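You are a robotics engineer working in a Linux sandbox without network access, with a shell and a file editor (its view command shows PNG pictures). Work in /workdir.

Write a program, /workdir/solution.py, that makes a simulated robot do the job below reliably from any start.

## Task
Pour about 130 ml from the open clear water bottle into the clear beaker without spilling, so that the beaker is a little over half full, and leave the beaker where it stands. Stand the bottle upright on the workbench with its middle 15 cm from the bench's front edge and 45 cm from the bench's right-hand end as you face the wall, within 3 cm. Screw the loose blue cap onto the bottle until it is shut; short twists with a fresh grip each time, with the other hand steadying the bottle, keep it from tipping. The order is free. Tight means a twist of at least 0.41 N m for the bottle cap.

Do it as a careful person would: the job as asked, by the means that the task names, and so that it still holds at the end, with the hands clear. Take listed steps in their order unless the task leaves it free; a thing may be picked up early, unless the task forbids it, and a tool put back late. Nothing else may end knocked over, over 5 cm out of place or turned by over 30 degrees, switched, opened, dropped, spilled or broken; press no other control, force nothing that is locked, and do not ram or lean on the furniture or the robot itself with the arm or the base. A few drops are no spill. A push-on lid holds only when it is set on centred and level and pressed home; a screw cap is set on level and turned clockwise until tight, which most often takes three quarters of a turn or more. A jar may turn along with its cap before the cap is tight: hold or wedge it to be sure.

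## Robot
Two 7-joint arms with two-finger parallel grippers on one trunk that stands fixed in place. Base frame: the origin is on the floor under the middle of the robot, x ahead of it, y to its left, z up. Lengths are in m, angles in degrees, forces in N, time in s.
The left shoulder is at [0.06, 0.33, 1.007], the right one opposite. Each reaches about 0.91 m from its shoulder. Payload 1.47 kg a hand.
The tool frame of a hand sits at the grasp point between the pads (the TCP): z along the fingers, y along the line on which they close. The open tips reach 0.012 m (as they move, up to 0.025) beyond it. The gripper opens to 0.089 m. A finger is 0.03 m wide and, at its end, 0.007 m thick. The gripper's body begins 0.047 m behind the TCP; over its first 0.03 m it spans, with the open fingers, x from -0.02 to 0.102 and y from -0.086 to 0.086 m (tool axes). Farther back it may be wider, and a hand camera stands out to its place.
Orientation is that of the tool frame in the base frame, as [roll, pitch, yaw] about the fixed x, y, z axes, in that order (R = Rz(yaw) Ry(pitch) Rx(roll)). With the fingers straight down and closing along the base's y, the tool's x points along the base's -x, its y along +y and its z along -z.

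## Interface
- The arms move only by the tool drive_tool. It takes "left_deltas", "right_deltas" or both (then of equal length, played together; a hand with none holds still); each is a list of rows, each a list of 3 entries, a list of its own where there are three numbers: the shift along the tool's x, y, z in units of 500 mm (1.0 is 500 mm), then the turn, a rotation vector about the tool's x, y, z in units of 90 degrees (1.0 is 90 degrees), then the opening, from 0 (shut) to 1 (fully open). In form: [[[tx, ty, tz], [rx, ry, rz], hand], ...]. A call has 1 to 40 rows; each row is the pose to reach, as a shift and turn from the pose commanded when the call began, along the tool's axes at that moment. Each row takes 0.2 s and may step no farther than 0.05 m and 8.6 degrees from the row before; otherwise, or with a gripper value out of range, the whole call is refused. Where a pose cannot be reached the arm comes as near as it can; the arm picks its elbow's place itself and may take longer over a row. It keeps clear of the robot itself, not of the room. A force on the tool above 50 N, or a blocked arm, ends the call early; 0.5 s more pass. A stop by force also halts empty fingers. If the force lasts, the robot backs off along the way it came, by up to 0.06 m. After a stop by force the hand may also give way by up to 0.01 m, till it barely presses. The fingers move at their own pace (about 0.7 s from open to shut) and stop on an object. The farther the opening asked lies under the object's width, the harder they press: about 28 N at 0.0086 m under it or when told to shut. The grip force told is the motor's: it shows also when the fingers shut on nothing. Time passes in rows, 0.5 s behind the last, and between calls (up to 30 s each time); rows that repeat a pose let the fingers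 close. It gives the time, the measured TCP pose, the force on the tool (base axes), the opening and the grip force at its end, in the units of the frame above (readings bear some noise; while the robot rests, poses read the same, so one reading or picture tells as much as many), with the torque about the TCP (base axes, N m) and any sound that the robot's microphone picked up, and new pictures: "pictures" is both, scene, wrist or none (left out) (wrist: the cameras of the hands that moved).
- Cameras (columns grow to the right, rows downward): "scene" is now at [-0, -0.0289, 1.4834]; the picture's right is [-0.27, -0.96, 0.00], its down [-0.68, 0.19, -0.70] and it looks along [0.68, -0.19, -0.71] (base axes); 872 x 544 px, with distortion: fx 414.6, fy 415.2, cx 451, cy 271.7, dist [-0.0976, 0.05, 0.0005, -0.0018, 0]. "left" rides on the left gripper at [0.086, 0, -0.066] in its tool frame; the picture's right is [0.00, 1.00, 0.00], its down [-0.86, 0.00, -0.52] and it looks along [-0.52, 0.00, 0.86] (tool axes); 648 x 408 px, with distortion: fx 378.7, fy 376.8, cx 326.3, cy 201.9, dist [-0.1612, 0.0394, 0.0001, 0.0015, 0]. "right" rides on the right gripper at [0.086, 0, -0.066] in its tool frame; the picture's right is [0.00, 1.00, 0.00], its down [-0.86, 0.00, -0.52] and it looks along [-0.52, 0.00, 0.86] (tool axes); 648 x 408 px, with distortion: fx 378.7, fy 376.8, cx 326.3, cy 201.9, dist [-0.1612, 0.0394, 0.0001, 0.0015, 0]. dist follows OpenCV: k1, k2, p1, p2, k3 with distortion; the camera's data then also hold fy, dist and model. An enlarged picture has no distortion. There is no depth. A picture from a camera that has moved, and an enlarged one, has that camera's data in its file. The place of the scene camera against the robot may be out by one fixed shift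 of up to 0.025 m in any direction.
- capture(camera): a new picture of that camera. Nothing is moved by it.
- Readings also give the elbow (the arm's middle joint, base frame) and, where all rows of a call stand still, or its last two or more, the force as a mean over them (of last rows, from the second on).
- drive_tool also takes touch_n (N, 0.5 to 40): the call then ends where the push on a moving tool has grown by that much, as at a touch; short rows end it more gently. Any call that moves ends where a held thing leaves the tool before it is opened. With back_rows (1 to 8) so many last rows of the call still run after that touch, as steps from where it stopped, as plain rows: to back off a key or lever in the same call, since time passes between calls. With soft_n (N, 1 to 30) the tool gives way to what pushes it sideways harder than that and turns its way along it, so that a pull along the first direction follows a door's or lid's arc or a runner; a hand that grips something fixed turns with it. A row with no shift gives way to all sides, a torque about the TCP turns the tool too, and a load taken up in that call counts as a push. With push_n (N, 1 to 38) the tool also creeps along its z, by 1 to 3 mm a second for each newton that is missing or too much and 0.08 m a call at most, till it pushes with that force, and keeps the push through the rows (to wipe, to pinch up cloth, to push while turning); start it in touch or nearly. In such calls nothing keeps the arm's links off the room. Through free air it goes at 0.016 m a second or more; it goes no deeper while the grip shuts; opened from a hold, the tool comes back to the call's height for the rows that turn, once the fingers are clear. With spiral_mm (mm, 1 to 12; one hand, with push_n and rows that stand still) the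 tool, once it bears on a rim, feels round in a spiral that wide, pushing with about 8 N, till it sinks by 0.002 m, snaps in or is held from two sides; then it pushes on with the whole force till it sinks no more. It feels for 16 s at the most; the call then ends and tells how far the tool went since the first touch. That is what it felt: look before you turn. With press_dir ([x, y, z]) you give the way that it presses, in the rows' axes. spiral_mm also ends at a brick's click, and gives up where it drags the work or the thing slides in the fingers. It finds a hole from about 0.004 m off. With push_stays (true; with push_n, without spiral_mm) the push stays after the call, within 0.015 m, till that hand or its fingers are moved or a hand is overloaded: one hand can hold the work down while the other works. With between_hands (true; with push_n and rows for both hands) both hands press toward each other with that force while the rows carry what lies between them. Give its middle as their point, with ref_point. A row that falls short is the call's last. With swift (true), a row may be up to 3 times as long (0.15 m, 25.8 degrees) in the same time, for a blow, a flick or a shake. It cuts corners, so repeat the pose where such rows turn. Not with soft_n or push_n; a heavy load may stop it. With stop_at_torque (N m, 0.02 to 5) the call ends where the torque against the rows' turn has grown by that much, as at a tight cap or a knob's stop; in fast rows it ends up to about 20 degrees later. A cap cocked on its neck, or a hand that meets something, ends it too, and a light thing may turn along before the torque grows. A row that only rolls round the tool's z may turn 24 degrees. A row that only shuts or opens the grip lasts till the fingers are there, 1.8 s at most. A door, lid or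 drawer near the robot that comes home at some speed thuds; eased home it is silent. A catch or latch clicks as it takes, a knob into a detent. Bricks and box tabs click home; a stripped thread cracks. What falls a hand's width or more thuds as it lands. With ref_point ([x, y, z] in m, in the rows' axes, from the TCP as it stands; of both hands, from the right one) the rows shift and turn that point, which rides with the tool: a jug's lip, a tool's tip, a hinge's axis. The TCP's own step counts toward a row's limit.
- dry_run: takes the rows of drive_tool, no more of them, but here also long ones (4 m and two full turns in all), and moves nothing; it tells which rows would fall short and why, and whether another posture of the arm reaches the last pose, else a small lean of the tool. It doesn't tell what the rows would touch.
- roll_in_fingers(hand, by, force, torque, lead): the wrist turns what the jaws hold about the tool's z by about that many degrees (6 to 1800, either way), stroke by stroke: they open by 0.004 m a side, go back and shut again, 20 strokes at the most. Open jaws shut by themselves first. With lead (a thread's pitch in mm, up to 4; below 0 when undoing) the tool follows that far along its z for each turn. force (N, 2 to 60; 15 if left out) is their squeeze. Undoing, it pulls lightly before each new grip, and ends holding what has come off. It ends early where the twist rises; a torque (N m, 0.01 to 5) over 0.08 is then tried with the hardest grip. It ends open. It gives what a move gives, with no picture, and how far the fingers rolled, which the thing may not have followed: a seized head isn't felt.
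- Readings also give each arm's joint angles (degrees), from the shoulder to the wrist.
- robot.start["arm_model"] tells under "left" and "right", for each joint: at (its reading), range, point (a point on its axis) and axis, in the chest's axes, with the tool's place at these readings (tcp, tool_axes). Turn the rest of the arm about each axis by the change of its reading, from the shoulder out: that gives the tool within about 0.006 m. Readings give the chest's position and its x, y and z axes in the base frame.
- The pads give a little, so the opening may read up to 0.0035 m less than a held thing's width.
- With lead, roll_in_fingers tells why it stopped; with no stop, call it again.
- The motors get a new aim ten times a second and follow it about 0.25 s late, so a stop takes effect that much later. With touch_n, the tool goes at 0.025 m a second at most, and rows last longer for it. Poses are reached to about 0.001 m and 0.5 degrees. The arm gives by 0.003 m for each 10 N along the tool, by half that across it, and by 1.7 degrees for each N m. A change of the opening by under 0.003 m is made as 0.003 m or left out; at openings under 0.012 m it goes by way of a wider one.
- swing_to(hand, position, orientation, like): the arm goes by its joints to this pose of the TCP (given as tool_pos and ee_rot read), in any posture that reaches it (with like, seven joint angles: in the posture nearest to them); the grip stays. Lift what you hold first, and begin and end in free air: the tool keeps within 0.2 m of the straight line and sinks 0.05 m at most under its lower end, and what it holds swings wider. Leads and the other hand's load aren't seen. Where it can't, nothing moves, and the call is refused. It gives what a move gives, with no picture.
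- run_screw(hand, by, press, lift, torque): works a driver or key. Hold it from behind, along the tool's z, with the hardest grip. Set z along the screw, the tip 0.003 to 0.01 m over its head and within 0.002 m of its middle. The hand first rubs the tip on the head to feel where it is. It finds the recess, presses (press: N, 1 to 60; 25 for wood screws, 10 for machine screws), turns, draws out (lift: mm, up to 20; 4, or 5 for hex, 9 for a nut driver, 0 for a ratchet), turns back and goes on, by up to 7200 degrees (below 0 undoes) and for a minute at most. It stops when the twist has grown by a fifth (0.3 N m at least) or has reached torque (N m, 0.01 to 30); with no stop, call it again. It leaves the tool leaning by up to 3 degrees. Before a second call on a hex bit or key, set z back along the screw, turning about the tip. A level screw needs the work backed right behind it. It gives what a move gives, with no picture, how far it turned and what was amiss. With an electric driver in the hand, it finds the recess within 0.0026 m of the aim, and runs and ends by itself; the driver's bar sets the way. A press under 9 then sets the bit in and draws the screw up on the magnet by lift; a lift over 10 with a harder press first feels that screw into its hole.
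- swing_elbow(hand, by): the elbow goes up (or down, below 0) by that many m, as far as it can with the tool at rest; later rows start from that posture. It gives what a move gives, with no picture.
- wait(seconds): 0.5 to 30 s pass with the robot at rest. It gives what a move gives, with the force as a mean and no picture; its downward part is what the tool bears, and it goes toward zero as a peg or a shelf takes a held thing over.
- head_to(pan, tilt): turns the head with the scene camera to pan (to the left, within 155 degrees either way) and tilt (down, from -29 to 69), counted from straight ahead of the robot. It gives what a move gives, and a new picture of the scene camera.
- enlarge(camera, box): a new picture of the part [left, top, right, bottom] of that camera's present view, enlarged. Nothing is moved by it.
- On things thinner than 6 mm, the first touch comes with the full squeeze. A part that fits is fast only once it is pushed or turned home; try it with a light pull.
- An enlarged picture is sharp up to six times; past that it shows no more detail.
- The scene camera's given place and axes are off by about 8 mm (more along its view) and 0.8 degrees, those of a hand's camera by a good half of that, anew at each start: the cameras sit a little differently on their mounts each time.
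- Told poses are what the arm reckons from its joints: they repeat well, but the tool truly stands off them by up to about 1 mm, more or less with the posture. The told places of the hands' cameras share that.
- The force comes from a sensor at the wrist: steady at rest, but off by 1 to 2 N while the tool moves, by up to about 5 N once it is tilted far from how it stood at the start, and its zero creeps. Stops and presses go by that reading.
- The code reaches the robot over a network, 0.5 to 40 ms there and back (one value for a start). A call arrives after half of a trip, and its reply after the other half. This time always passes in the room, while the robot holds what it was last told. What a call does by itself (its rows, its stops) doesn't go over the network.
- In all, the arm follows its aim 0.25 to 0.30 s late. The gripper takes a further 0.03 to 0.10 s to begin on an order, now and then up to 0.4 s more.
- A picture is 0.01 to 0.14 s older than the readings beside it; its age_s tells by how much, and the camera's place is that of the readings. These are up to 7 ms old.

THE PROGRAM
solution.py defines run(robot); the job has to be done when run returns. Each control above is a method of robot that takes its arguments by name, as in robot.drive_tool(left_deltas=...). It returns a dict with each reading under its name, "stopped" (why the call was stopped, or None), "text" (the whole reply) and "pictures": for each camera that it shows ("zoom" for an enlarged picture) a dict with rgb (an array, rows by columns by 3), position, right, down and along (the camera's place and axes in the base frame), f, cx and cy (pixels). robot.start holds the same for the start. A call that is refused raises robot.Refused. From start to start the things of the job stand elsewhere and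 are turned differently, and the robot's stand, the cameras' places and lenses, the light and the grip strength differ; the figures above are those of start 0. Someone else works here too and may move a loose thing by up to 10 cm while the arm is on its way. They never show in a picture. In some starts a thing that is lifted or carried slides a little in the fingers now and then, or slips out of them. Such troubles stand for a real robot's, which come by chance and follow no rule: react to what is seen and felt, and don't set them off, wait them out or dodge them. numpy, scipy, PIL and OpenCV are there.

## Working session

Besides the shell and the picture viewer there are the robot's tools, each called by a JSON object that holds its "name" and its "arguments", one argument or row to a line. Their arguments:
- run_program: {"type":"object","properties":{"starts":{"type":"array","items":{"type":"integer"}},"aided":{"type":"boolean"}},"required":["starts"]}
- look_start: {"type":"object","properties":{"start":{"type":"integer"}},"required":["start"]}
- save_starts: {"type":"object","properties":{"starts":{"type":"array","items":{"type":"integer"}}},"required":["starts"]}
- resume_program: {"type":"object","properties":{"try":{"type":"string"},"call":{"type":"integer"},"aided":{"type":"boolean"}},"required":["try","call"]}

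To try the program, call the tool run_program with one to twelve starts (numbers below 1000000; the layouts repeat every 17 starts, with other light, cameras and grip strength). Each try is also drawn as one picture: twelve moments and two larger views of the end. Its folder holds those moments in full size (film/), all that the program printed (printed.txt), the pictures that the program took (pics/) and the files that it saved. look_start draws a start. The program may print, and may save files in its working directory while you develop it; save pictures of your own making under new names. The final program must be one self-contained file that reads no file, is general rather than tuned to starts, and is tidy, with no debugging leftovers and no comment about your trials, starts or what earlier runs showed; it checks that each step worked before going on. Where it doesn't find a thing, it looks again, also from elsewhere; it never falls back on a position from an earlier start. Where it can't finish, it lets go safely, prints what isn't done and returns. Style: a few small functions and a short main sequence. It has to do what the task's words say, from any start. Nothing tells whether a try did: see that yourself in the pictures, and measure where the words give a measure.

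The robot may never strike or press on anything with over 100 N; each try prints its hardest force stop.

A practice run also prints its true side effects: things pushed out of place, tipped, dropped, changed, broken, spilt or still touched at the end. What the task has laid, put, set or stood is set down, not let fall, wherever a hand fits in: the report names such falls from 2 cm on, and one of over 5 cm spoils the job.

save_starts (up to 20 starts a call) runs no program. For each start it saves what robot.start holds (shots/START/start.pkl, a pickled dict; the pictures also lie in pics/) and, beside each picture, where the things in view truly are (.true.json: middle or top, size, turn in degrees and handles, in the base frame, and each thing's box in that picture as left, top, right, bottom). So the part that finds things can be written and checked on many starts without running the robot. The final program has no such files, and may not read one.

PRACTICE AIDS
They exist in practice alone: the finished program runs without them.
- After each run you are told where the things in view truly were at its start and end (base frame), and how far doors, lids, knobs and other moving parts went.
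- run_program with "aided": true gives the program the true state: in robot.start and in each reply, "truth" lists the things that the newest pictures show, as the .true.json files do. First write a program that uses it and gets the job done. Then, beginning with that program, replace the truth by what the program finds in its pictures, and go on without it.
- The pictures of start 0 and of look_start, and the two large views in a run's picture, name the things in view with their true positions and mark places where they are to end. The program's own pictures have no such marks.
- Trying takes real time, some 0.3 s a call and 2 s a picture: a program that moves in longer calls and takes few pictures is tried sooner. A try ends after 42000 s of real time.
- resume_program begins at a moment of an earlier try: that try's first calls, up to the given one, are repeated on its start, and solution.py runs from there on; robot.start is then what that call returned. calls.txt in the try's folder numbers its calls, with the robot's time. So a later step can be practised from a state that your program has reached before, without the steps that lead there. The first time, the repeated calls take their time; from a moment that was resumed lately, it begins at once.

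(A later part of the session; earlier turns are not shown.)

```bash
cd /workdir; cat > dev/p1_head.py <<'EOF'
"""Pour water from the bottle into the beaker, cap the bottle and stand it at its place.

The right hand holds the bottle from the side. The left hand watches the pour and handles the cap.
Lengths are in metres, angles in degrees, volumes in millilitres.
"""
import warnings

import cv2
import numpy as np
from scipy.ndimage import gaussian_filter1d, map_coordinates
from scipy.optimize import least_squares
from scipy.spatial.transform import Rotation

warnings.filterwarnings("ignore", message="Gimbal lock")

# The job.
POUR_ML = 131.0
GOAL_FROM_FRONT, GOAL_FROM_END = 0.15, 0.45
TWIST = 0.58

# The things, as (radius, height) of upright cylinders.
CAP = (0.017, 0.016)
RING = (0.017, 0.0016)          # the blue collar on the bottle's neck
BEAKER = (0.033, 0.085)
BEAKER_BORE, BEAKER_FLOOR = 0.031, 0.004
RING_HEIGHT = 0.1702
BOTTLE_HEIGHT, BOTTLE_RADIUS, MOUTH_RADIUS = 0.188, 0.033, 0.0135
BENCH_HEIGHT, BENCH_THICKNESS = 0.85, 0.04

# The robot.
SHOULDER = {"left": np.array([0.06, 0.33, 1.007]), "right": np.array([0.06, -0.33, 1.007])}
FULL_OPENING = 0.0887
CAMERA_PLACE = np.array([0.0862, 0.0, -0.0663])
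CAMERA_AXES = np.array([[0.0, -0.8555, -0.5178], [1.0, 0.0, 0.0], [0.0, -0.5178, 0.8555]])
UP = np.array([0.0, 0.0, 1.0])


class Failed(Exception):
    """A step that could not be done."""


# ---------------------------------------------------------------- geometry

def turn(vector):
    return Rotation.from_rotvec(vector, degrees=True).as_matrix()


def unit(vector):
    return vector / np.linalg.norm(vector, axis=-1, keepdims=True)


def heading(yaw):
    return turn(UP * yaw)[:, 0]


def bearing(origin, point):
    return np.degrees(np.arctan2(point[1] - origin[1], point[0] - origin[0]))


def apart(a, b):
    return np.linalg.norm((np.asarray(a) - b)[..., :2], axis=-1)


def sideways(yaw, tilt=0.0, pitch=0.0):
    """Fingers level along yaw, camera on top; tilt tips a held bottle to the left."""
    level = np.array([[0.0, 0.0, 1.0], [0.0, -1.0, 0.0], [1.0, 0.0, 0.0]])
    return turn(UP * yaw) @ turn([0, pitch, 0]) @ level @ turn(UP * -tilt)


def downward(yaw, lean=0.0):
    """Fingers down, camera looking along yaw; lean swings the fingers toward yaw."""
    return turn(UP * yaw) @ turn([0, -lean, 0]) @ np.diag([-1.0, 1.0, -1.0])


EOF
cat > dev/p2_vision.py <<'EOF'
# ---------------------------------------------------------------- pictures

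class View:
    """A picture with its camera's place and axes (columns: right, down, along)."""

    def __init__(self, picture, place, axes):
        self.rgb = picture["rgb"].astype(np.float32)
        self.place, self.axes = place, axes
        self.focal = np.array([picture["f"], picture.get("fy", picture["f"])])
        self.centre = np.array([picture["cx"], picture["cy"]])
        self.dist = np.array(picture.get("dist", np.zeros(5)), float)
        self.size = np.array(self.rgb.shape[1::-1])

    def project(self, points):
        local = (np.asarray(points) - self.place) @ self.axes
        depth = np.maximum(local[..., 2], 1e-3)
        x, y = np.clip(local[..., 0] / depth, -3, 3), np.clip(local[..., 1] / depth, -3, 3)
        k1, k2, p1, p2, k3 = self.dist
        r2 = x * x + y * y
        gain = 1 + r2 * (k1 + r2 * (k2 + r2 * k3))
        bent = np.stack([x * gain + 2 * p1 * x * y + p2 * (r2 + 2 * x * x),
                         y * gain + 2 * p2 * x * y + p1 * (r2 + 2 * y * y)], -1)
        return self.centre + self.focal * bent

    def ray(self, pixel):
        flat = ((np.asarray(pixel, float) - self.centre) / self.focal).reshape(1, 1, 2)
        return self.axes @ np.append(cv2.undistortPoints(flat, np.eye(3), self.dist), 1.0)

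    def at_height(self, pixel, z):
        ray = self.ray(pixel)
        return self.place + ray * (z - self.place[2]) / ray[2]

    def shows(self, pixels, margin=0):
        return np.all((pixels >= margin) & (pixels <= self.size - 1 - margin), axis=-1)

    def scale(self, point):
        """Pixels per metre at a point."""
        return self.focal[0] / max((point - self.place) @ self.axes[:, 2], 0.02)

    def smooth(self, sigma=0.8):
        return cv2.GaussianBlur(self.rgb, (0, 0), sigma)

    def coolness(self):
        """Low on wood, higher on glass and water, whatever the light."""
        rgb = self.smooth() + 8
        return np.log(rgb[..., 2] / rgb[..., 0])

    def blueness(self):
        rgb = self.smooth()
        return (rgb[..., 2] - np.maximum(rgb[..., 0], rgb[..., 1])) / (rgb[..., 2] + 25)


def sample(image, pixels):
    return map_coordinates(image, [pixels[..., 1], pixels[..., 0]], order=1, mode="nearest")


def cylinder_outline(eye, foot, radius, height, frame=np.eye(3), count=24):
    """Points on the outline of cylinders as seen from eye, and the same points moved outward."""
    local = (eye - foot) @ frame
    facing = np.arctan2(local[..., 1], local[..., 0])[..., None]
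    half = np.arccos(np.clip(radius / np.hypot(local[..., 0], local[..., 1]), 0, 0.999))[..., None]
    steps = np.linspace(-0.96, 0.96, count)
    near, far = facing + half * steps, facing + np.pi + (np.pi - half) * steps
    above = local[..., 2:]
    arcs = [(np.where(above > 0, near, far), 0 * steps, -1), (np.where(above > height, far, near), 0 * steps + height, 1)]
    wall = np.linspace(0.08, 0.92, max(2, int(count * height / radius / 3))) * height
    arcs += [(facing + side * half + 0 * wall, wall, 0) for side in (-1, 1)]
    points, moved = [], []
    for angle, z, rise in arcs:
        radial = np.stack([np.cos(angle), np.sin(angle), 0 * angle], -1)
        point = radius * radial + z[:, None] * UP
        tangent = np.cross(UP, radial) if rise else UP + 0 * radial
        normal = unit(np.cross(tangent, point - local[..., None, :]))
        normal *= np.sign(np.sum(normal * (point - UP * height / 2), -1, keepdims=True))
        points.append(point)
        moved.append(point + 0.001 * normal)
    return tuple(np.concatenate(p, -2) @ frame.T + foot[..., None, :] for p in (points, moved))


def fit_outline(view, image, outline, spread, reaches, contrast):
    """Pull a model's outline onto edges where the image falls outward by at least contrast.

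    outline(change) gives the outline's points and the same points moved outward; spread is
    how large each part of the change may be. Returns the change and the share that matched.
    """
    change = np.zeros(len(spread))
    for reach in reaches:
        points, outer = (view.project(p) for p in outline(change))
        normals = unit(outer - points)
        steps = np.arange(-reach - 3, reach + 3.1, 0.5)
        profile = sample(image, points[:, None] + steps[:, None] * normals[:, None])
        fall = -gaussian_filter1d(profile, 2.0, axis=1, order=1) * 7
        best = 6 + np.argmax((fall * np.exp(-0.4 * (steps / reach) ** 2))[:, 6:-6], 1)
        before, peak, after = (fall[np.arange(len(best)), best + k] for k in (-1, 0, 1))
        nudge = np.clip(0.5 * (before - after) / np.minimum(before - 2 * peak + after, -1e-6), -1, 1)
        edges = points + (steps[best] + 0.5 * nudge)[:, None] * normals
        good = (peak > contrast) & view.shows(edges, 2)
        if good.sum() < 8:
            return change, 0.0

        def misses(trial):
            return np.sum((view.project(outline(trial)[0]) - edges) * normals, 1)[good]

        def costs(scaled):
            miss = misses(scaled * spread)
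            return np.append(miss / (1 + (miss / (0.25 * reach)) ** 2) ** 0.35, 0.7 * scaled)

        change = least_squares(costs, change / spread, max_nfev=12).x * spread
    return change, np.sum(np.abs(misses(change)) < 0.5 * reaches[-1]) / len(points)


def finger_outline(half_opening):
    """The open fingers' outline in the tool frame, and the same points moved outward."""
    edges = [((0.015, 0.0072, 0.009), (0.015, 0.0072, -0.002), (0, 1, 0)),
             ((0.015, 0.0083, -0.006), (0.015, 0.0083, -0.016), (0, 1, 0)),
             ((0.0145, 0.003, 0.0108), (0.0145, 0.006, 0.0108), (0, 0, 1)),
             ((0.009, 0.0, 0.0104), (-0.011, 0.0, 0.0104), (0, 0, 1)),
             ((-0.014, 0.0, 0.006), (-0.014, 0.0, -0.004), (-1, 0, 0))]
    points, outer = [], []
    for side in (-1, 1):
        for start, end, outward in edges:
            line = (np.linspace(start, end, 10) + [0, half_opening, 0]) * [1, side, 1]
            normal = np.cross(line[-1] - line[0], line - CAMERA_PLACE)
            normal *= np.sign(normal @ (np.array(outward) * [1, side, 1]))[:, None]
            points.append(line)
            outer.append(line + 0.001 * unit(normal))
    return np.concatenate(points), np.concatenate(outer)


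def fit_mount(picture, opening):
    """A hand camera's true place and axes in the tool frame, from where it sees the fingers."""
    view = View(picture, CAMERA_PLACE, CAMERA_AXES)
    dark = -np.sqrt(view.smooth().max(2))
    model = np.array(finger_outline(opening / 2))
    shifts = np.mgrid[-12:13, -12:13, -12:13].reshape(3, -1).T * 0.001
    points, outer = (view.project(p[::2] - shifts[:, None]) for p in model)
    across = 3 * unit(outer - points)
    fall = np.clip(sample(dark, points - across) - sample(dark, points + across), -1, 2.5)
    shift = shifts[np.argmax(fall.mean(1))]

    def outline(change):
        return (model - CAMERA_PLACE - shift - change[:3]) @ turn(change[3:]) + CAMERA_PLACE

    change, share = fit_outline(view, dark, outline, np.array([0.005] * 3 + [0.2] * 3), (5, 3, 2), 0.6)
    return CAMERA_PLACE + shift + change[:3], turn(change[3:]) @ CAMERA_AXES, share


EOF
cat > dev/devlib.py <<'EOF'
import sys,glob,pickle,os,time
src=''.join(open(f).read() for f in sorted(glob.glob('/workdir/dev/p[0-9]_*.py')))
exec(compile(src,'sol','exec'))
np.set_printoptions(precision=2,suppress=True,linewidth=220)
def load(f): return pickle.load(open(f,'rb'))
def toolpose(r,h): return np.array(r[h+'_tool_pos']),Rotation.from_euler('xyz',r[h+'_ee_rot'],degrees=True).as_matrix()
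def handview(c,h,mount):
    p,_=toolpose(c['r'],h); R=np.c_[c['right'],c['down'],c['along']]@CAMERA_AXES.T
    return View(c,p+R@mount[0],R@mount[1])
def plain(c): return View(c,np.array(c['position']),np.c_[c['right'],c['down'],c['along']])
def draw(view,pts,im=None,col=(0,255,0)):
    im=view.rgb[:,:,::-1].astype(np.uint8).copy() if im is None else im
    for u in view.project(pts).reshape(-1,2): cv2.circle(im,tuple(np.round(u*4).astype(int)),3,col,-1,cv2.LINE_AA,2)
    return im
def save(ims,cols,name='a',W=None):
    if W: ims=[cv2.resize(i,(W,W*5//8),interpolation=cv2.INTER_AREA) for i in ims]
    ims=list(ims)
    while len(ims)%cols: ims.append(ims[0]*0)
    cv2.imwrite(f'/workdir/view/{name}.png',np.vstack([np.hstack(ims[i:i+cols]) for i in range(0,len(ims),cols)]))
EOF
cat > dev/t_mount.py <<'EOF'
from devlib import *
ims=[]
for d,cap in ((21,[.74,.28,.85]),(25,[.69,.28,.85]),(29,[.69,.18,.85])):
  for h in('left','right'):
    P=[load(f) for f in sorted(glob.glob(f'/workdir/runs/005_start{d}/*_{h}cal*.pkl'))]
    for c in P[:3]:
        t=time.time(); m=fit_mount(c,c['r'][h+'_grip_width']); print(d,h,(m[0]-CAMERA_PLACE)*1000,Rotation.from_matrix(m[1]@CAMERA_AXES.T).as_rotvec(degrees=True),m[2],round(time.time()-t,2))
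    c=dict(P[0]); c['rgb']=np.percentile([p['rgb'] for p in P],70,0); m=fit_mount(c,0.0887); print('  all',(m[0]-CAMERA_PLACE)*1000,Rotation.from_matrix(m[1]@CAMERA_AXES.T).as_rotvec(degrees=True),m[2])
    if h=='left':
        ims.append(cv2.resize(draw(View(c,m[0],m[1]),finger_outline(0.0887/2)[0])[250:],None,fx=1.8,fy=1.8))
        for c in P[1:]:
            v=handview(c,h,m); cap=np.array(cap)
            if not v.shows(v.project(cap),20): continue
            ch,sh=fit_outline(v,v.blueness(),lambda x:cylinder_outline(v.place,cap+x,*CAP),np.array([.01,.01,.01]),(10,5,3,2),0.08)
            print('    cap',c['r']['left_tool_pos'],c['r']['left_ee_rot'][1:],ch*1000,round(sh,2),'toldcam-tool',(c['position']-handview(c,h,(CAMERA_PLACE,CAMERA_AXES)).place)*1000)
save(ims,1)
EOF
cd dev; python3 t_mount.py
```

```text
21 left [ 4.43  0.69 -1.29] [-0.1   0.05  0.13] 0.91 0.21
21 left [ 4.37  0.62 -1.37] [-0.07  0.04  0.07] 0.79 0.14
21 left [ 4.37  0.69 -1.3 ] [-0.1   0.04  0.14] 0.93 0.14
  all [ 4.29  0.71 -1.25] [-0.1   0.05  0.14] 0.91
    cap [0.45, 0.3307, 1.2007] [-0.1, 100.0] [-4.25  3.21  8.43] 1.0 toldcam-tool [-0.82  0.58 -0.01]
    cap [0.5506, 0.1992, 1.1995] [-0.1, 99.9] [-2.13 -0.23  7.55] 1.0 toldcam-tool [-0.68  1.03  0.4 ]
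    cap [0.5988, 0.3007, 1.0997] [20.1, 150.2] [-1.97  1.96  4.82] 1.0 toldcam-tool [-0.77  0.64  0.17]
    cap [0.7004, 0.2994, 1.0004] [0.0, 0.0] [0.7  1.14 2.87] 1.0 toldcam-tool [-0.39  0.38  0.18]
    cap [0.6791, 0.2498, 1.0501] [-10.2, 80.0] [-0.6   0.74  5.38] 1.0 toldcam-tool [-0.49  0.88  0.35]
    cap [0.7402, 0.28, 0.9703] [-0.2, 89.9] [1.4  0.37 2.88] 0.87 toldcam-tool [-0.85  1.    0.7 ]
    cap [0.74, 0.2796, 0.9099] [0.3, 89.9] [ 0.67 -0.38  1.09] 0.81 toldcam-tool [-0.58  0.77  0.09]
21 right [ 2.41 -2.24 -0.57] [ 0.28 -0.03 -0.14] 0.87 0.13
21 right [ 2.25 -2.48 -0.77] [ 0.31  0.   -0.29] 0.76 0.14
21 right [ 2.24 -2.41 -0.63] [ 0.23 -0.01 -0.2 ] 0.81 0.14
  all [ 2.24 -2.35 -0.59] [ 0.26 -0.   -0.18] 0.91
25 left [-1.6   1.18  0.53] [ 0.18 -0.05 -0.36] 0.98 0.14
25 left [-1.58  0.95  0.55] [ 0.06 -0.06 -0.37] 0.81 0.14
25 left [-1.72  1.28  0.49] [ 0.2  -0.03 -0.32] 0.97 0.14
  all [-1.76  1.12  0.71] [ 0.13 -0.07 -0.36] 0.98
    cap [0.4503, 0.33, 1.2003] [-0.1, 100.2] [-2.09  0.79  6.59] 0.9 toldcam-tool [1.42 0.35 0.19]
    cap [0.5499, 0.2001, 1.1995] [-0.1, 100.1] [-2.23 -0.84  8.65] 0.97 toldcam-tool [ 1.24 -0.12  0.33]
    cap [0.5996, 0.2995, 1.0999] [20.1, 149.8] [0.21 0.65 3.21] 0.92 toldcam-tool [0.91 0.03 0.49]
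    cap [0.7003, 0.3002, 1.0] [-0.2, -0.3] [-0.32  0.92  1.16] 0.92 toldcam-tool [ 1.7  -0.25  0.52]
    cap [0.6802, 0.2503, 1.0496] [-10.0, 80.4] [0.44 1.12 9.49] 1.0 toldcam-tool [1.23 0.08 0.46]
    cap [0.6898, 0.2793, 0.9711] [-0.2, 89.6] [0.16 0.28 0.54] 0.82 toldcam-tool [1.3  0.53 0.51]
    cap [0.6903, 0.2804, 0.9098] [0.3, 90.1] [ 0.21  0.34 -0.34] 0.84 toldcam-tool [1.21 0.08 0.42]
25 right [-0.69  0.76  2.71] [ 0.05 -0.04 -0.21] 0.93 0.13
25 right [-0.75  0.79  2.84] [ 0.04 -0.09 -0.2 ] 0.8 0.13
25 right [-0.83  0.76  2.75] [ 0.02 -0.05 -0.18] 0.93 0.13
  all [-0.91  0.79  2.91] [ 0.03 -0.06 -0.18] 1.0
29 left [-0.27  3.02 -0.13] [-0.17 -0.05 -0.19] 0.82 0.14
29 left [-0.21  3.19 -0.18] [-0.18 -0.03 -0.07] 0.71 0.14
29 left [-0.31  3.16 -0.21] [-0.12 -0.03 -0.14] 0.83 0.14
  all [-0.41  2.98 -0.04] [-0.2  -0.04 -0.18] 0.87
    cap [0.4504, 0.3304, 1.1997] [0.2, 100.0] [-5.04  3.57 10.37] 0.98 toldcam-tool [ 0.83 -0.36  0.36]
    cap [0.5503, 0.2002, 1.2001] [0.0, 99.8] [-2.64 -0.04  9.08] 0.89 toldcam-tool [ 0.78 -0.78  0.31]
    cap [0.5994, 0.301, 1.1002] [20.1, 150.1] [-1.36  1.56  3.98] 1.0 toldcam-tool [ 0.64 -0.76  0.25]
    cap [0.65, 0.2996, 1.101] [30.2, 110.5] [-0.04  1.04  3.64] 1.0 toldcam-tool [ 0.94 -0.72  0.19]
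    cap [0.6499, 0.2494, 1.0991] [9.7, 49.8] [-0.69  0.19  5.22] 1.0 toldcam-tool [ 1.27 -0.7   0.49]
    cap [0.7005, 0.3005, 1.0004] [-0.1, -0.2] [0.04 0.57 2.77] 1.0 toldcam-tool [ 0.97 -1.07  0.4 ]
    cap [0.6795, 0.2497, 1.0502] [-10.2, 80.0] [-0.07  0.67  3.89] 0.94 toldcam-tool [ 1.15 -0.86 -0.01]
    cap [0.6905, 0.1794, 0.9695] [0.2, 89.8] [-0.06 -0.52  1.05] 0.94 toldcam-tool [ 1.09 -0.66  0.44]
    cap [0.6901, 0.1802, 0.9101] [0.2, 90.3] [-0.23 -0.9   0.36] 0.89 toldcam-tool [ 1.06 -0.23  0.4 ]
    cap [0.6096, 0.129, 1.1003] [-0.2, 90.2] [-1.92 -0.99  5.28] 1.0 toldcam-tool [ 1.08 -0.44  0.35]
29 right [-2.6   2.88  7.62] [-0.   -0.01 -0.29] 0.84 0.13
29 right [-2.66  2.82  7.68] [-0.03 -0.04 -0.28] 0.83 0.13
29 right [-2.78  2.98  7.66] [ 0.04 -0.03 -0.28] 0.77 0.14
  all [-2.78  2.8   7.78] [-0.03 -0.05 -0.3 ] 0.89
```

View /workdir/view/a.png

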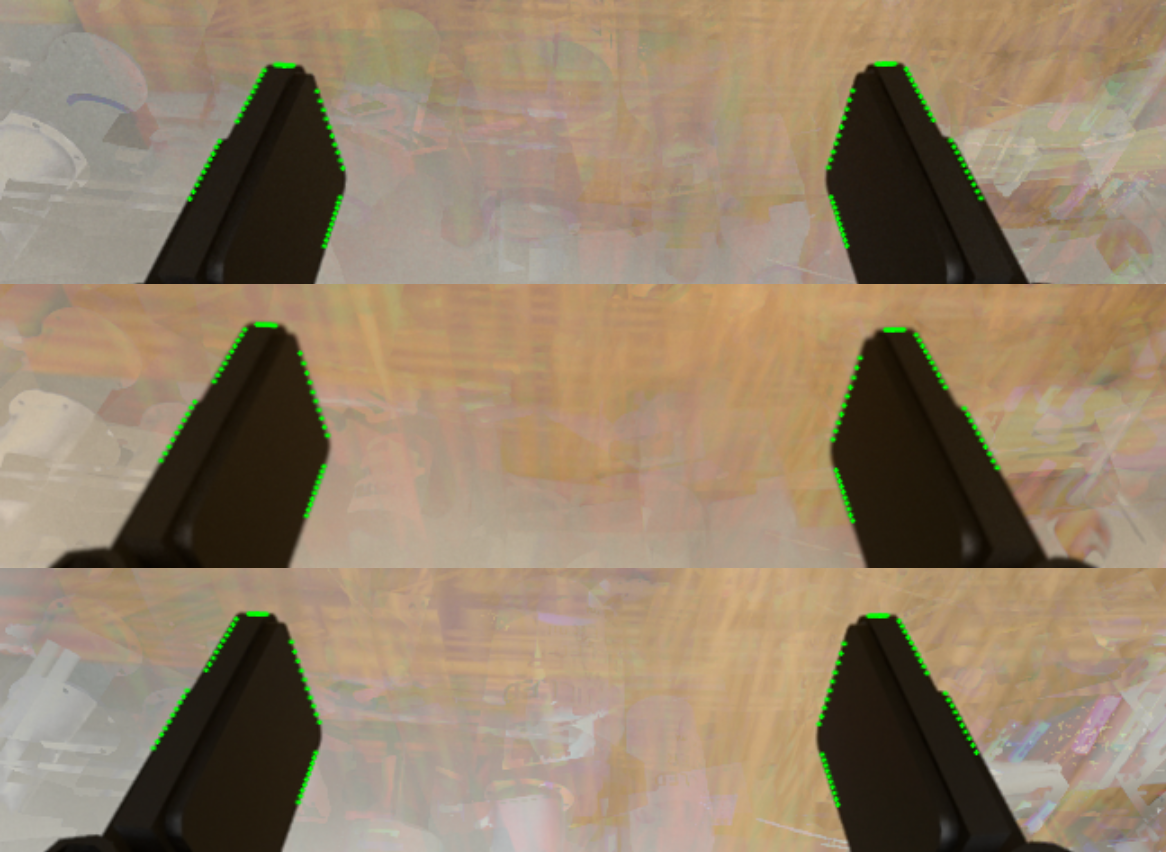

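```bash
cd /workdir/dev; cat > t_scale.py <<'EOF'
from devlib import *
c=load('/workdir/runs/003_start3/021_scenez.pkl'); v=plain(c); k=np.array([0.608,-0.163,0.85])
g=np.mgrid[-15:16,-15:16,0:1].reshape(3,-1).T*0.002+k
p,o=(v.project(x) for x in cylinder_outline(v.place,g,*BEAKER)); n=4*unit(o-p); f=v.coolness()
k=g[np.argmax(np.clip(sample(f,p-n)-sample(f,p+n),-.1,.15).mean(1))]
ch,sh=fit_outline(v,f,lambda x:cylinder_outline(v.place,k+x,*BEAKER),np.array([.01,.01,.01]),(8,5,4),0.04); k=k+ch; print(k*1000,sh)
a0=np.radians(bearing(k,v.place))
A,Z=np.meshgrid(a0+np.linspace(-1.5,1.5,400),np.arange(0.09,-0.002,-0.0002))
out=[]
for r in (0.033,0.031):
    uv=v.project(k+np.stack([r*np.cos(A),r*np.sin(A),Z],-1)).astype(np.float32)
    im=cv2.remap(c['rgb'][:,:,::-1].copy(),uv[...,0],uv[...,1],cv2.INTER_CUBIC)
    for h in range(0,90,5):
        y=int((0.09-h/1000)/0.0002); cv2.line(im,(40,y),(70,y),(0,255,255),1); cv2.putText(im,str(h),(10,y+4),0,0.4,(0,255,255),1)
    out.append(im)
out.append(draw(v,cylinder_outline(v.place,k,*BEAKER)[0])[60:520,280:600])
save([np.hstack(out)],1)
z=np.arange(0.0025,0.188,0.0005); r=np.interp(z,[0.002,0.008,0.127,0.166,0.169,0.188],[0.027,0.0325,0.0325,0.0145,0.013,0.013])
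for t in (70,75,78,80,82,84,86,88,90,92):
    th=np.radians(t); d=np.clip(((0.188-z)*np.cos(th)/np.sin(th)-0.013)/r,-1,1)
    print(t,round(np.sum(r*r*(np.pi/2+np.arcsin(d)+d*np.sqrt(1-d*d)))*0.0005*1e6),end='; ')
EOF
python3 t_scale.py
```

```text
[ 594.92 -158.49  841.37] 0.5227272727272727
70 425; 75 379; 78 335; 80 300; 82 263; 84 226; 86 188; 88 152; 90 116; 92 84; 
```

View /workdir/view/a.png

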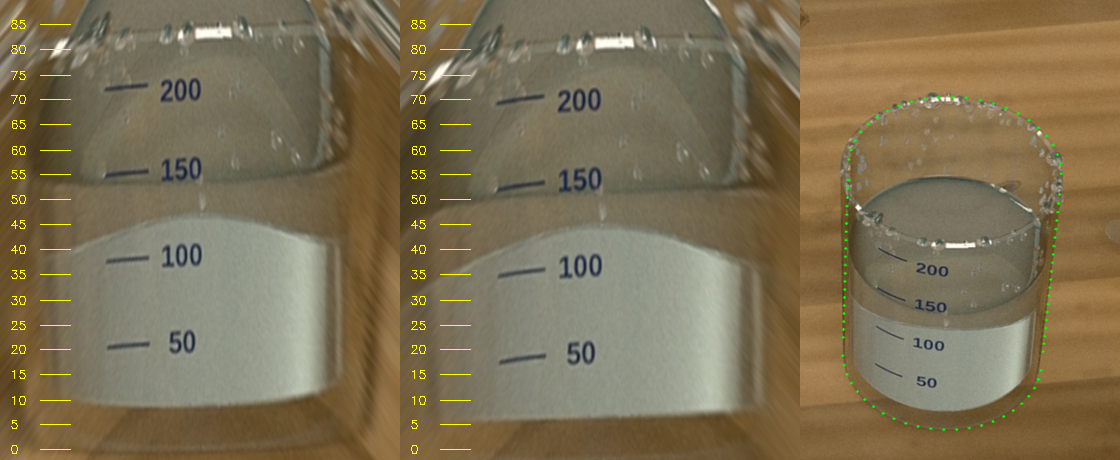

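```bash
cd /workdir/dev; sed -i 's/BEAKER_BORE, BEAKER_FLOOR = 0.031, 0.004/BEAKER_BORE, BEAKER_FLOOR = 0.0304, 0.0038/' p1_head.py
python3 - <<'EOF'
s=open('p1_head.py').read()
s=s.replace("BENCH_HEIGHT, BENCH_THICKNESS","BOTTLE_PROFILE = ([0.0, 0.008, 0.127, 0.166, 0.169, 0.188], [0.027, 0.033, 0.033, 0.015, 0.0135, 0.0135])\nBOTTLE_GRAMS = 52.0\nBENCH_HEIGHT, BENCH_THICKNESS")
s=s.replace("import gaussian_filter1d, map_coordinates","import gaussian_filter1d, label, map_coordinates, maximum_filter")
open('p1_head.py','w').write(s)
s=open('p2_vision.py').read()
s=s.replace("""        return (rgb[..., 2] - np.maximum(rgb[..., 0], rgb[..., 1])) / (rgb[..., 2] + 25)
""","""        return (rgb[..., 2] - np.maximum(rgb[..., 0], rgb[..., 1])) / (rgb[..., 2] + 25)

    def blue_excess(self):
        rgb = self.smooth()
        return (rgb[..., 2] - (rgb[..., 0] + rgb[..., 1]) / 2) / 255
""")
a=s.index("    def ray(self"); b=s.index("    def shows(")
s=s[:a]+s[b:]
open('p2_vision.py','w').write(s)
EOF
cat > p3_find.py <<'EOF'
# ---------------------------------------------------------------- finding things

def grid(centre, half, step):
    """Level points about centre, out to half (one length, or one each for x and y)."""
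    x, y = (np.arange(-h, h + step / 2, step) for h in np.broadcast_to(half, 2))
    return centre + np.stack(np.meshgrid(x, y, [0.0], indexing="ij"), -1)[:, :, 0]


def peaks(score, points, least, size, count=4):
    rows, cols = np.nonzero((score == maximum_filter(score, size)) & (score > least))
    order = np.argsort(-score[rows, cols])[:count]
    return points[rows[order], cols[order]]


def fit_cylinder(view, image, foot, shape, contrast, rise, frame=np.eye(3), reach=0.005):
    """Refine a cylinder's foot; rise is how unsure its height is. Also gives the share matched."""
    wide = max(4.0, reach * view.scale(foot))
    spread = np.array([0.01, 0.01, rise])
    change, share = fit_outline(
        view, image, lambda change: cylinder_outline(view.place, foot + change, *shape, frame),
        spread, (wide, max(3.0, wide / 2), max(3.0, wide / 4)), contrast)
    return foot + change, share


def find_blue(view, centre, half, shape, bands, rise):
    """The foot of a blue round thing; bands (from, to, weight) say how blue it is about its top."""
    step = 0.001
    tops = grid(centre + UP * shape[1], np.add(half, 0.03), step)
    pixels = view.project(tops)
    blue = np.clip(sample(view.blueness(), pixels), 0, 0.35) * view.shows(pixels)
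    radius = np.hypot(*np.mgrid[-26:27, -26:27]) * step
    masks = [((radius >= low) & (radius < high), weight) for low, high, weight in bands]
    score = cv2.filter2D(blue, -1, sum(mask * weight / mask.sum() for mask, weight in masks))
    fits = [fit_cylinder(view, view.blue_excess(), top - UP * shape[1], shape, 0.04, rise)
            for top in peaks(score, tops, 0.035, 25)]
    return next((foot for foot, share in fits if share > 0.55), None)


def find_cap(view, centre, half, rise=0.002):
    return find_blue(view, centre, half, CAP, [(0, 0.015, 1), (0.021, 0.026, -1.5)], rise)


def find_bottle(view, centre, half, rise=0.002):
    bands = [(0, 0.010, -0.7), (0.0135, 0.0175, 1), (0.020, 0.026, -0.7)]
    ring = find_blue(view, centre + UP * RING_HEIGHT, half, RING, bands, rise)
    return None if ring is None else ring - UP * RING_HEIGHT


def find_beaker(view, centre, half, bottle=None, rise=0.001):
    """The beaker's foot: glass is less warm in colour than the wood behind it."""
    cool = view.coolness()
    feet = grid(centre, half, 0.003)
    points, outer = cylinder_outline(view.place, feet, *BEAKER, count=12)
    inside, outside = (view.project(points + k * (outer - points)) for k in (-3, 3))
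    score = (np.clip(sample(cool, inside) - sample(cool, outside), -0.05, 0.12) * view.shows(outside)).mean(-1)
    if bottle is not None:
        body = view.project(bottle + np.linspace(0.03, 0.12, 7)[:, None] * UP)
        gap = np.linalg.norm(view.project(feet + UP * 0.04)[:, :, None] - body, axis=-1).min(-1)
        score[(apart(feet, bottle) < 0.06) | (gap < 0.025 * view.scale(bottle))] = 0
    for foot in peaks(score, feet, 0.035, 15, 2):
        foot, share = fit_cylinder(view, cool, foot, BEAKER, 0.03, rise)
        if share > 0.35:
            return foot
    return None


def fit_edge(points, axis):
    """The straight run among boundary points that lies across an axis, as (offset, slope)."""
    across, along = points[:, axis], points[:, 1 - axis]
    best = np.zeros(len(points), bool)
    for slope in np.linspace(-0.25, 0.25, 51):
        offsets = across - slope * along
        close = np.abs(offsets[:, None] - offsets) < 0.004
        if len(points) and close.sum(1).max() > best.sum():
            best = close[close.sum(1).argmax()]
    return np.polyfit(along[best], across[best], 1)[::-1] if best.sum() >= 30 else None


def find_corner(view, centre, half):
    """The bench top's front right corner and the front edge's direction to the left."""
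    points = grid(centre, half, 0.003)
    pixels = view.project(points)
    seen = view.shows(pixels, 3)
    cool = cv2.GaussianBlur(sample(view.coolness(), pixels), (0, 0), 1.0)
    if seen.sum() < 1000:
        return None
    wood, grey = np.percentile(cool[seen], [8, 85])
    parts, count = label(seen & (cool < (wood + grey) / 2))
    if grey - wood < 0.3 or not count:
        return None
    bench = parts == np.argmax(np.bincount(parts.ravel())[1:]) + 1
    lines = []
    for axis in (0, 1):
        mask, visible, places = (np.swapaxes(a, 0, axis) for a in (bench, seen, points))
        first, run = mask.argmax(0), np.arange(mask.shape[1])
        rim = places[first, run][(first > 0) & visible[first - 1, run]]
        if len(rim) and view.place[axis] < np.median(rim[:, axis]):
            rim += (rim - view.place) * BENCH_THICKNESS / (view.place[2] - centre[2])
        lines.append(fit_edge(rim, axis))
    if lines[0] is None or lines[1] is None:
        return None
    (front, skew), (end, lean) = lines
    x, y = np.linalg.solve([[1, -skew], [-lean, 1]], [front, end])
    return np.array([x, y, centre[2]]), unit(np.array([skew, 1.0, 0.0]))


def read_beaker(empty, filled, foot, expected):
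    """Millilitres in the beaker, from where the rim of the water's surface has appeared."""
    change = filled.coolness() - empty.coolness()
    amounts = np.arange(max(15.0, expected - 45), expected + 45, 0.5)
    heights = BEAKER_FLOOR + amounts * 1e-6 / (np.pi * BEAKER_BORE ** 2)
    angles = np.radians(bearing(filled.place, foot) + np.linspace(-65, 65, 41))
    far = foot + BEAKER_BORE * np.stack([np.cos(angles), np.sin(angles), 0 * angles], -1)
    below, above = (sample(change, filled.project(far + (heights + dz)[:, None, None] * UP))
                    for dz in (-0.001, 0.001))
    score = gaussian_filter1d(np.median(below - above, 1), 2)
    return amounts[score.argmax()] if score.max() > 0.04 else None


EOF
cat > p4_rig.py <<'EOF'
# ---------------------------------------------------------------- the robot

class Rig:
    """The robot's calls in base-frame terms, with its latest readings."""

    def __init__(self, robot):
        self.robot = robot
        self.now = dict(robot.start)
        self.lenses = dict(robot.start["pictures"])
        self.opening = {hand: 1.0 for hand in SHOULDER}
        self.mount = {hand: (CAMERA_PLACE, CAMERA_AXES) for hand in SHOULDER}

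    def call(self, name, **arguments):
        reply = getattr(self.robot, name)(**arguments)
        self.now.update(reply)
        return reply

    def pose(self, hand):
        angles = Rotation.from_euler("xyz", self.now[hand + "_ee_rot"], degrees=True)
        return np.array(self.now[hand + "_tool_pos"]), angles.as_matrix()

    def width(self, hand):
        return self.now[hand + "_grip_width"]

    def drive(self, hand, poses, **options):
        """Play one row for each pose; returns why it stopped, if it did."""
        place, axes = self.pose(hand)
        rows = [[(axes.T @ (p - place) / 0.5).tolist(),
                 (Rotation.from_matrix(axes.T @ a).as_rotvec(degrees=True) / 90).tolist(),
                 float(self.opening[hand])] for p, a in poses]
        return self.call("drive_tool", **{hand + "_deltas": rows}, **options)["stopped"]

    def follow(self, hand, poses):
        for first in range(0, len(poses), 40):
            stopped = self.drive(hand, poses[first:first + 40])
            if stopped:
                raise Failed(f"the {hand} hand was stopped: {stopped}")
        place, axes = self.pose(hand)
        off = Rotation.from_matrix(axes.T @ poses[-1][1]).magnitude()
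        if np.linalg.norm(place - poses[-1][0]) > 0.008 or off > np.radians(4):
            raise Failed(f"the {hand} hand did not reach its pose")

    def move(self, hand, place, axes=None, speed=0.16):
        """A straight, eased move at no more than speed (m/s)."""
        start, start_axes = self.pose(hand)
        spin = Rotation.from_matrix(start_axes.T @ (start_axes if axes is None else axes)).as_rotvec(degrees=True)
        seconds = max(np.linalg.norm(place - start) / speed, np.linalg.norm(spin) / 35)
        self.follow(hand, [(start + s * (place - start), start_axes @ turn(s * spin)) for s in eased(seconds)])

    def shift(self, hand, by, speed=0.16):
        self.move(hand, self.pose(hand)[0] + by, speed=speed)

    def lower(self, hand, depth, force):
        """Go down by up to depth; True if something was touched."""
        place, axes = self.pose(hand)
        steps = np.linspace(0, depth, min(40, int(depth / 0.0025) + 2))[1:]
        return bool(self.drive(hand, [(place - UP * s, axes) for s in steps], touch_n=force))

    def grip(self, hand, opening):
        self.opening[hand] = opening
        self.drive(hand, [self.pose(hand)] * 2)

    def swing(self, hand, place, axes, like):
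        angles = Rotation.from_matrix(axes).as_euler("xyz", degrees=True).tolist()
        stopped = self.call("swing_to", hand=hand, position=list(place), orientation=angles, like=like)["stopped"]
        if stopped:
            raise Failed(f"the {hand} arm was stopped: {stopped}")

    def load(self, hand):
        """The downward force on the tool, averaged over a few small bobs."""
        place, axes = self.pose(hand)
        forces = []
        for rise in (0.002, 0.001, 0.0):
            self.drive(hand, [(place + UP * rise, axes)] * 6)
            forces.append(-self.now[hand + "_ft_force"][2])
        return np.mean(forces)

    def turn_head(self, pan, tilt):
        self.lenses["scene"] = self.call("head_to", pan=pan, tilt=tilt)["pictures"]["scene"]

    def placed(self, camera, picture, axes=None):
        told = np.column_stack([picture["right"], picture["down"], picture["along"]])
        if camera == "scene":
            return View(picture, np.array(picture["position"]), told)
        axes = told @ CAMERA_AXES.T if axes is None else axes
        return View(picture, self.pose(camera)[0] + axes @ self.mount[camera][0], axes @ self.mount[camera][1])

    def view(self, camera, centre=None, half=None):
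        """A new picture; given a box in the room (centre, half sizes), enlarged on that."""
        if centre is not None:
            whole = self.placed(camera, self.lenses[camera], None if camera == "scene" else self.pose(camera)[1])
            pixels = whole.project(centre + np.mgrid[-1:2, -1:2, -1:2].reshape(3, -1).T * half)
            low, high = np.maximum(pixels.min(0), 0), np.minimum(pixels.max(0), whole.size)
            if np.all(high - low > 20) and np.all(high - low < 0.8 * whole.size):
                box = [int(v) for v in (*low, *high)]
                return self.placed(camera, self.call("enlarge", camera=camera, box=box)["pictures"]["zoom"])
        return self.placed(camera, self.call("capture", camera=camera)["pictures"][camera])

    def calibrate(self, hand):
        """Find how the hand's camera really sits, from the open fingers in two pictures."""
        picture = self.call("capture", camera=hand)["pictures"][hand]
        brightest = dict(picture, rgb=np.maximum(picture["rgb"], self.lenses[hand]["rgb"]))
        place, axes, share = fit_mount(brightest, self.width(hand))
        self.lenses[hand] = brightest
        if share > 0.6:
            self.mount[hand] = place, axes
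        return share > 0.6


def eased(seconds):
    """Shares of a way, one for each row, that start and end gently."""
    steps = np.linspace(0, 1, max(2, int(np.ceil(1.5 * seconds / 0.2))) + 1)[1:]
    return steps - 0.5 * np.sin(2 * np.pi * steps) / (2 * np.pi)


EOF
cat > s_survey.py <<'EOF'
def run(robot):
    rig=Rig(robot); T={o['name']:np.array(o['centre']) for o in robot.start['truth']}
    b=T['water bottle']*[1,1,0]+UP*.85; k=T['beaker']*[1,1,0]+UP*.85; w=T['workbench']; corner=np.array([w[0]-.4,w[1]-.99,.85])
    rig.truth=dict(bottle=b,beaker=k,corner=corner,cap=corner+[.14,.57,0])
    rig.swing('right',[0.40,-0.38,1.14],sideways(-20),[20,-10,5,150,-140,45,140])
    rig.swing('left',[0.45,0.40,1.2],downward(-60),[0,10,0,90,0,80,100])
    L([rig.calibrate(h) for h in SHOULDER],[(rig.mount[h][0]-CAMERA_PLACE)*1000 for h in SHOULDER])
    rig.turn_head(0,42)
    rig.tag='all'; rig.view('scene')
    rig.tag='areaR'; rig.view('scene',corner+[.17,.2,.08],np.array([.17,.24,.09]))
    rig.tag='areaL'; rig.view('scene',corner+[.17,.55,.0],np.array([.17,.24,.02]))
    rig.move('right',corner+[-0.1,0.0,0.27],sideways(-10,0,25)); show(rig,'corner','right'); rig.tag='corner'; rig.view('right')
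    yaw=bearing(SHOULDER['right'],k)-25
    rig.move('right',k-0.13*heading(yaw)+UP*0.24,sideways(yaw,0,15)); show(rig,'beaker','right'); rig.tag='beaker'; rig.view('right',k+UP*.04,0.07)
    yaw=bearing(SHOULDER['right'],b)-25
    rig.move('right',b-0.14*heading(yaw)+UP*0.17,sideways(yaw)); show(rig,'b1','right'); rig.tag='b1'; rig.view('right')
    rig.move('right',b-0.06*heading(yaw)+UP*0.15,sideways(yaw)); show(rig,'b2','right'); rig.tag='b2'; rig.view('right')
    rig.move('right',b-0.14*heading(yaw)+UP*0.17,sideways(yaw)); rig.move('right',np.array([0.40,-0.38,1.14]),sideways(-20))
    R=downward(-65,34); eye=k+UP*(0.045+0.127+0.08)-0.29*heading(-65)
    rig.move('left',eye-R@CAMERA_PLACE,R); show(rig,'watch','left'); rig.tag='watch'; rig.view('left',k+UP*.04,0.07)
EOF
cat > hooks.py <<'EOF'


# ---- development hooks
import pickle
np.set_printoptions(precision=4,suppress=True,linewidth=200)
LOG=[]
def L(*a):
    if not LOG: LOG.append(open('log.txt','w'))
    print(*a,file=LOG[0],flush=True)
def show(rig,tag,h):
    r=rig.now; L(tag,h,'t',r['time'],r[h+'_tool_pos'],'q',[round(x) for x in r[h+'_joint angles']],'F',r[h+'_ft_force'],'g',r[h+'_grip_width'],r['stopped'] or '')
_view=Rig.view; COUNT=[0]
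def view(self,camera,*a,**k):
    v=_view(self,camera,*a,**k); COUNT[0]+=1
    import sys
    tag=getattr(self,'tag',None) or sys._getframe(1).f_code.co_name
    d=dict(v.__dict__); d['rgb']=v.rgb.astype(np.uint8); d['r']={k:x for k,x in self.now.items() if k not in('pictures','arm_model','text')}; d['truth']=getattr(self,'truth',None); d['args']=a; d['mount']=self.mount
    pickle.dump(d,open(f'{COUNT[0]:03d}_{camera}_{tag}.pkl','wb')); return v
Rig.view=view
EOF
cat >> devlib.py <<'EOF'
def loadview(f):
    d=load(f); v=View.__new__(View); v.__dict__.update(d); v.rgb=v.rgb.astype(np.float32); return v
EOF
cat p1_head.py p2_vision.py p3_find.py p4_rig.py hooks.py s_survey.py > ../solution.py; python3 -c "import ast;ast.parse(open('../solution.py').read())"; df -h /workdir | tail -1
```

```text
/dev/vda        252G  1.6G   80G   2% /
```

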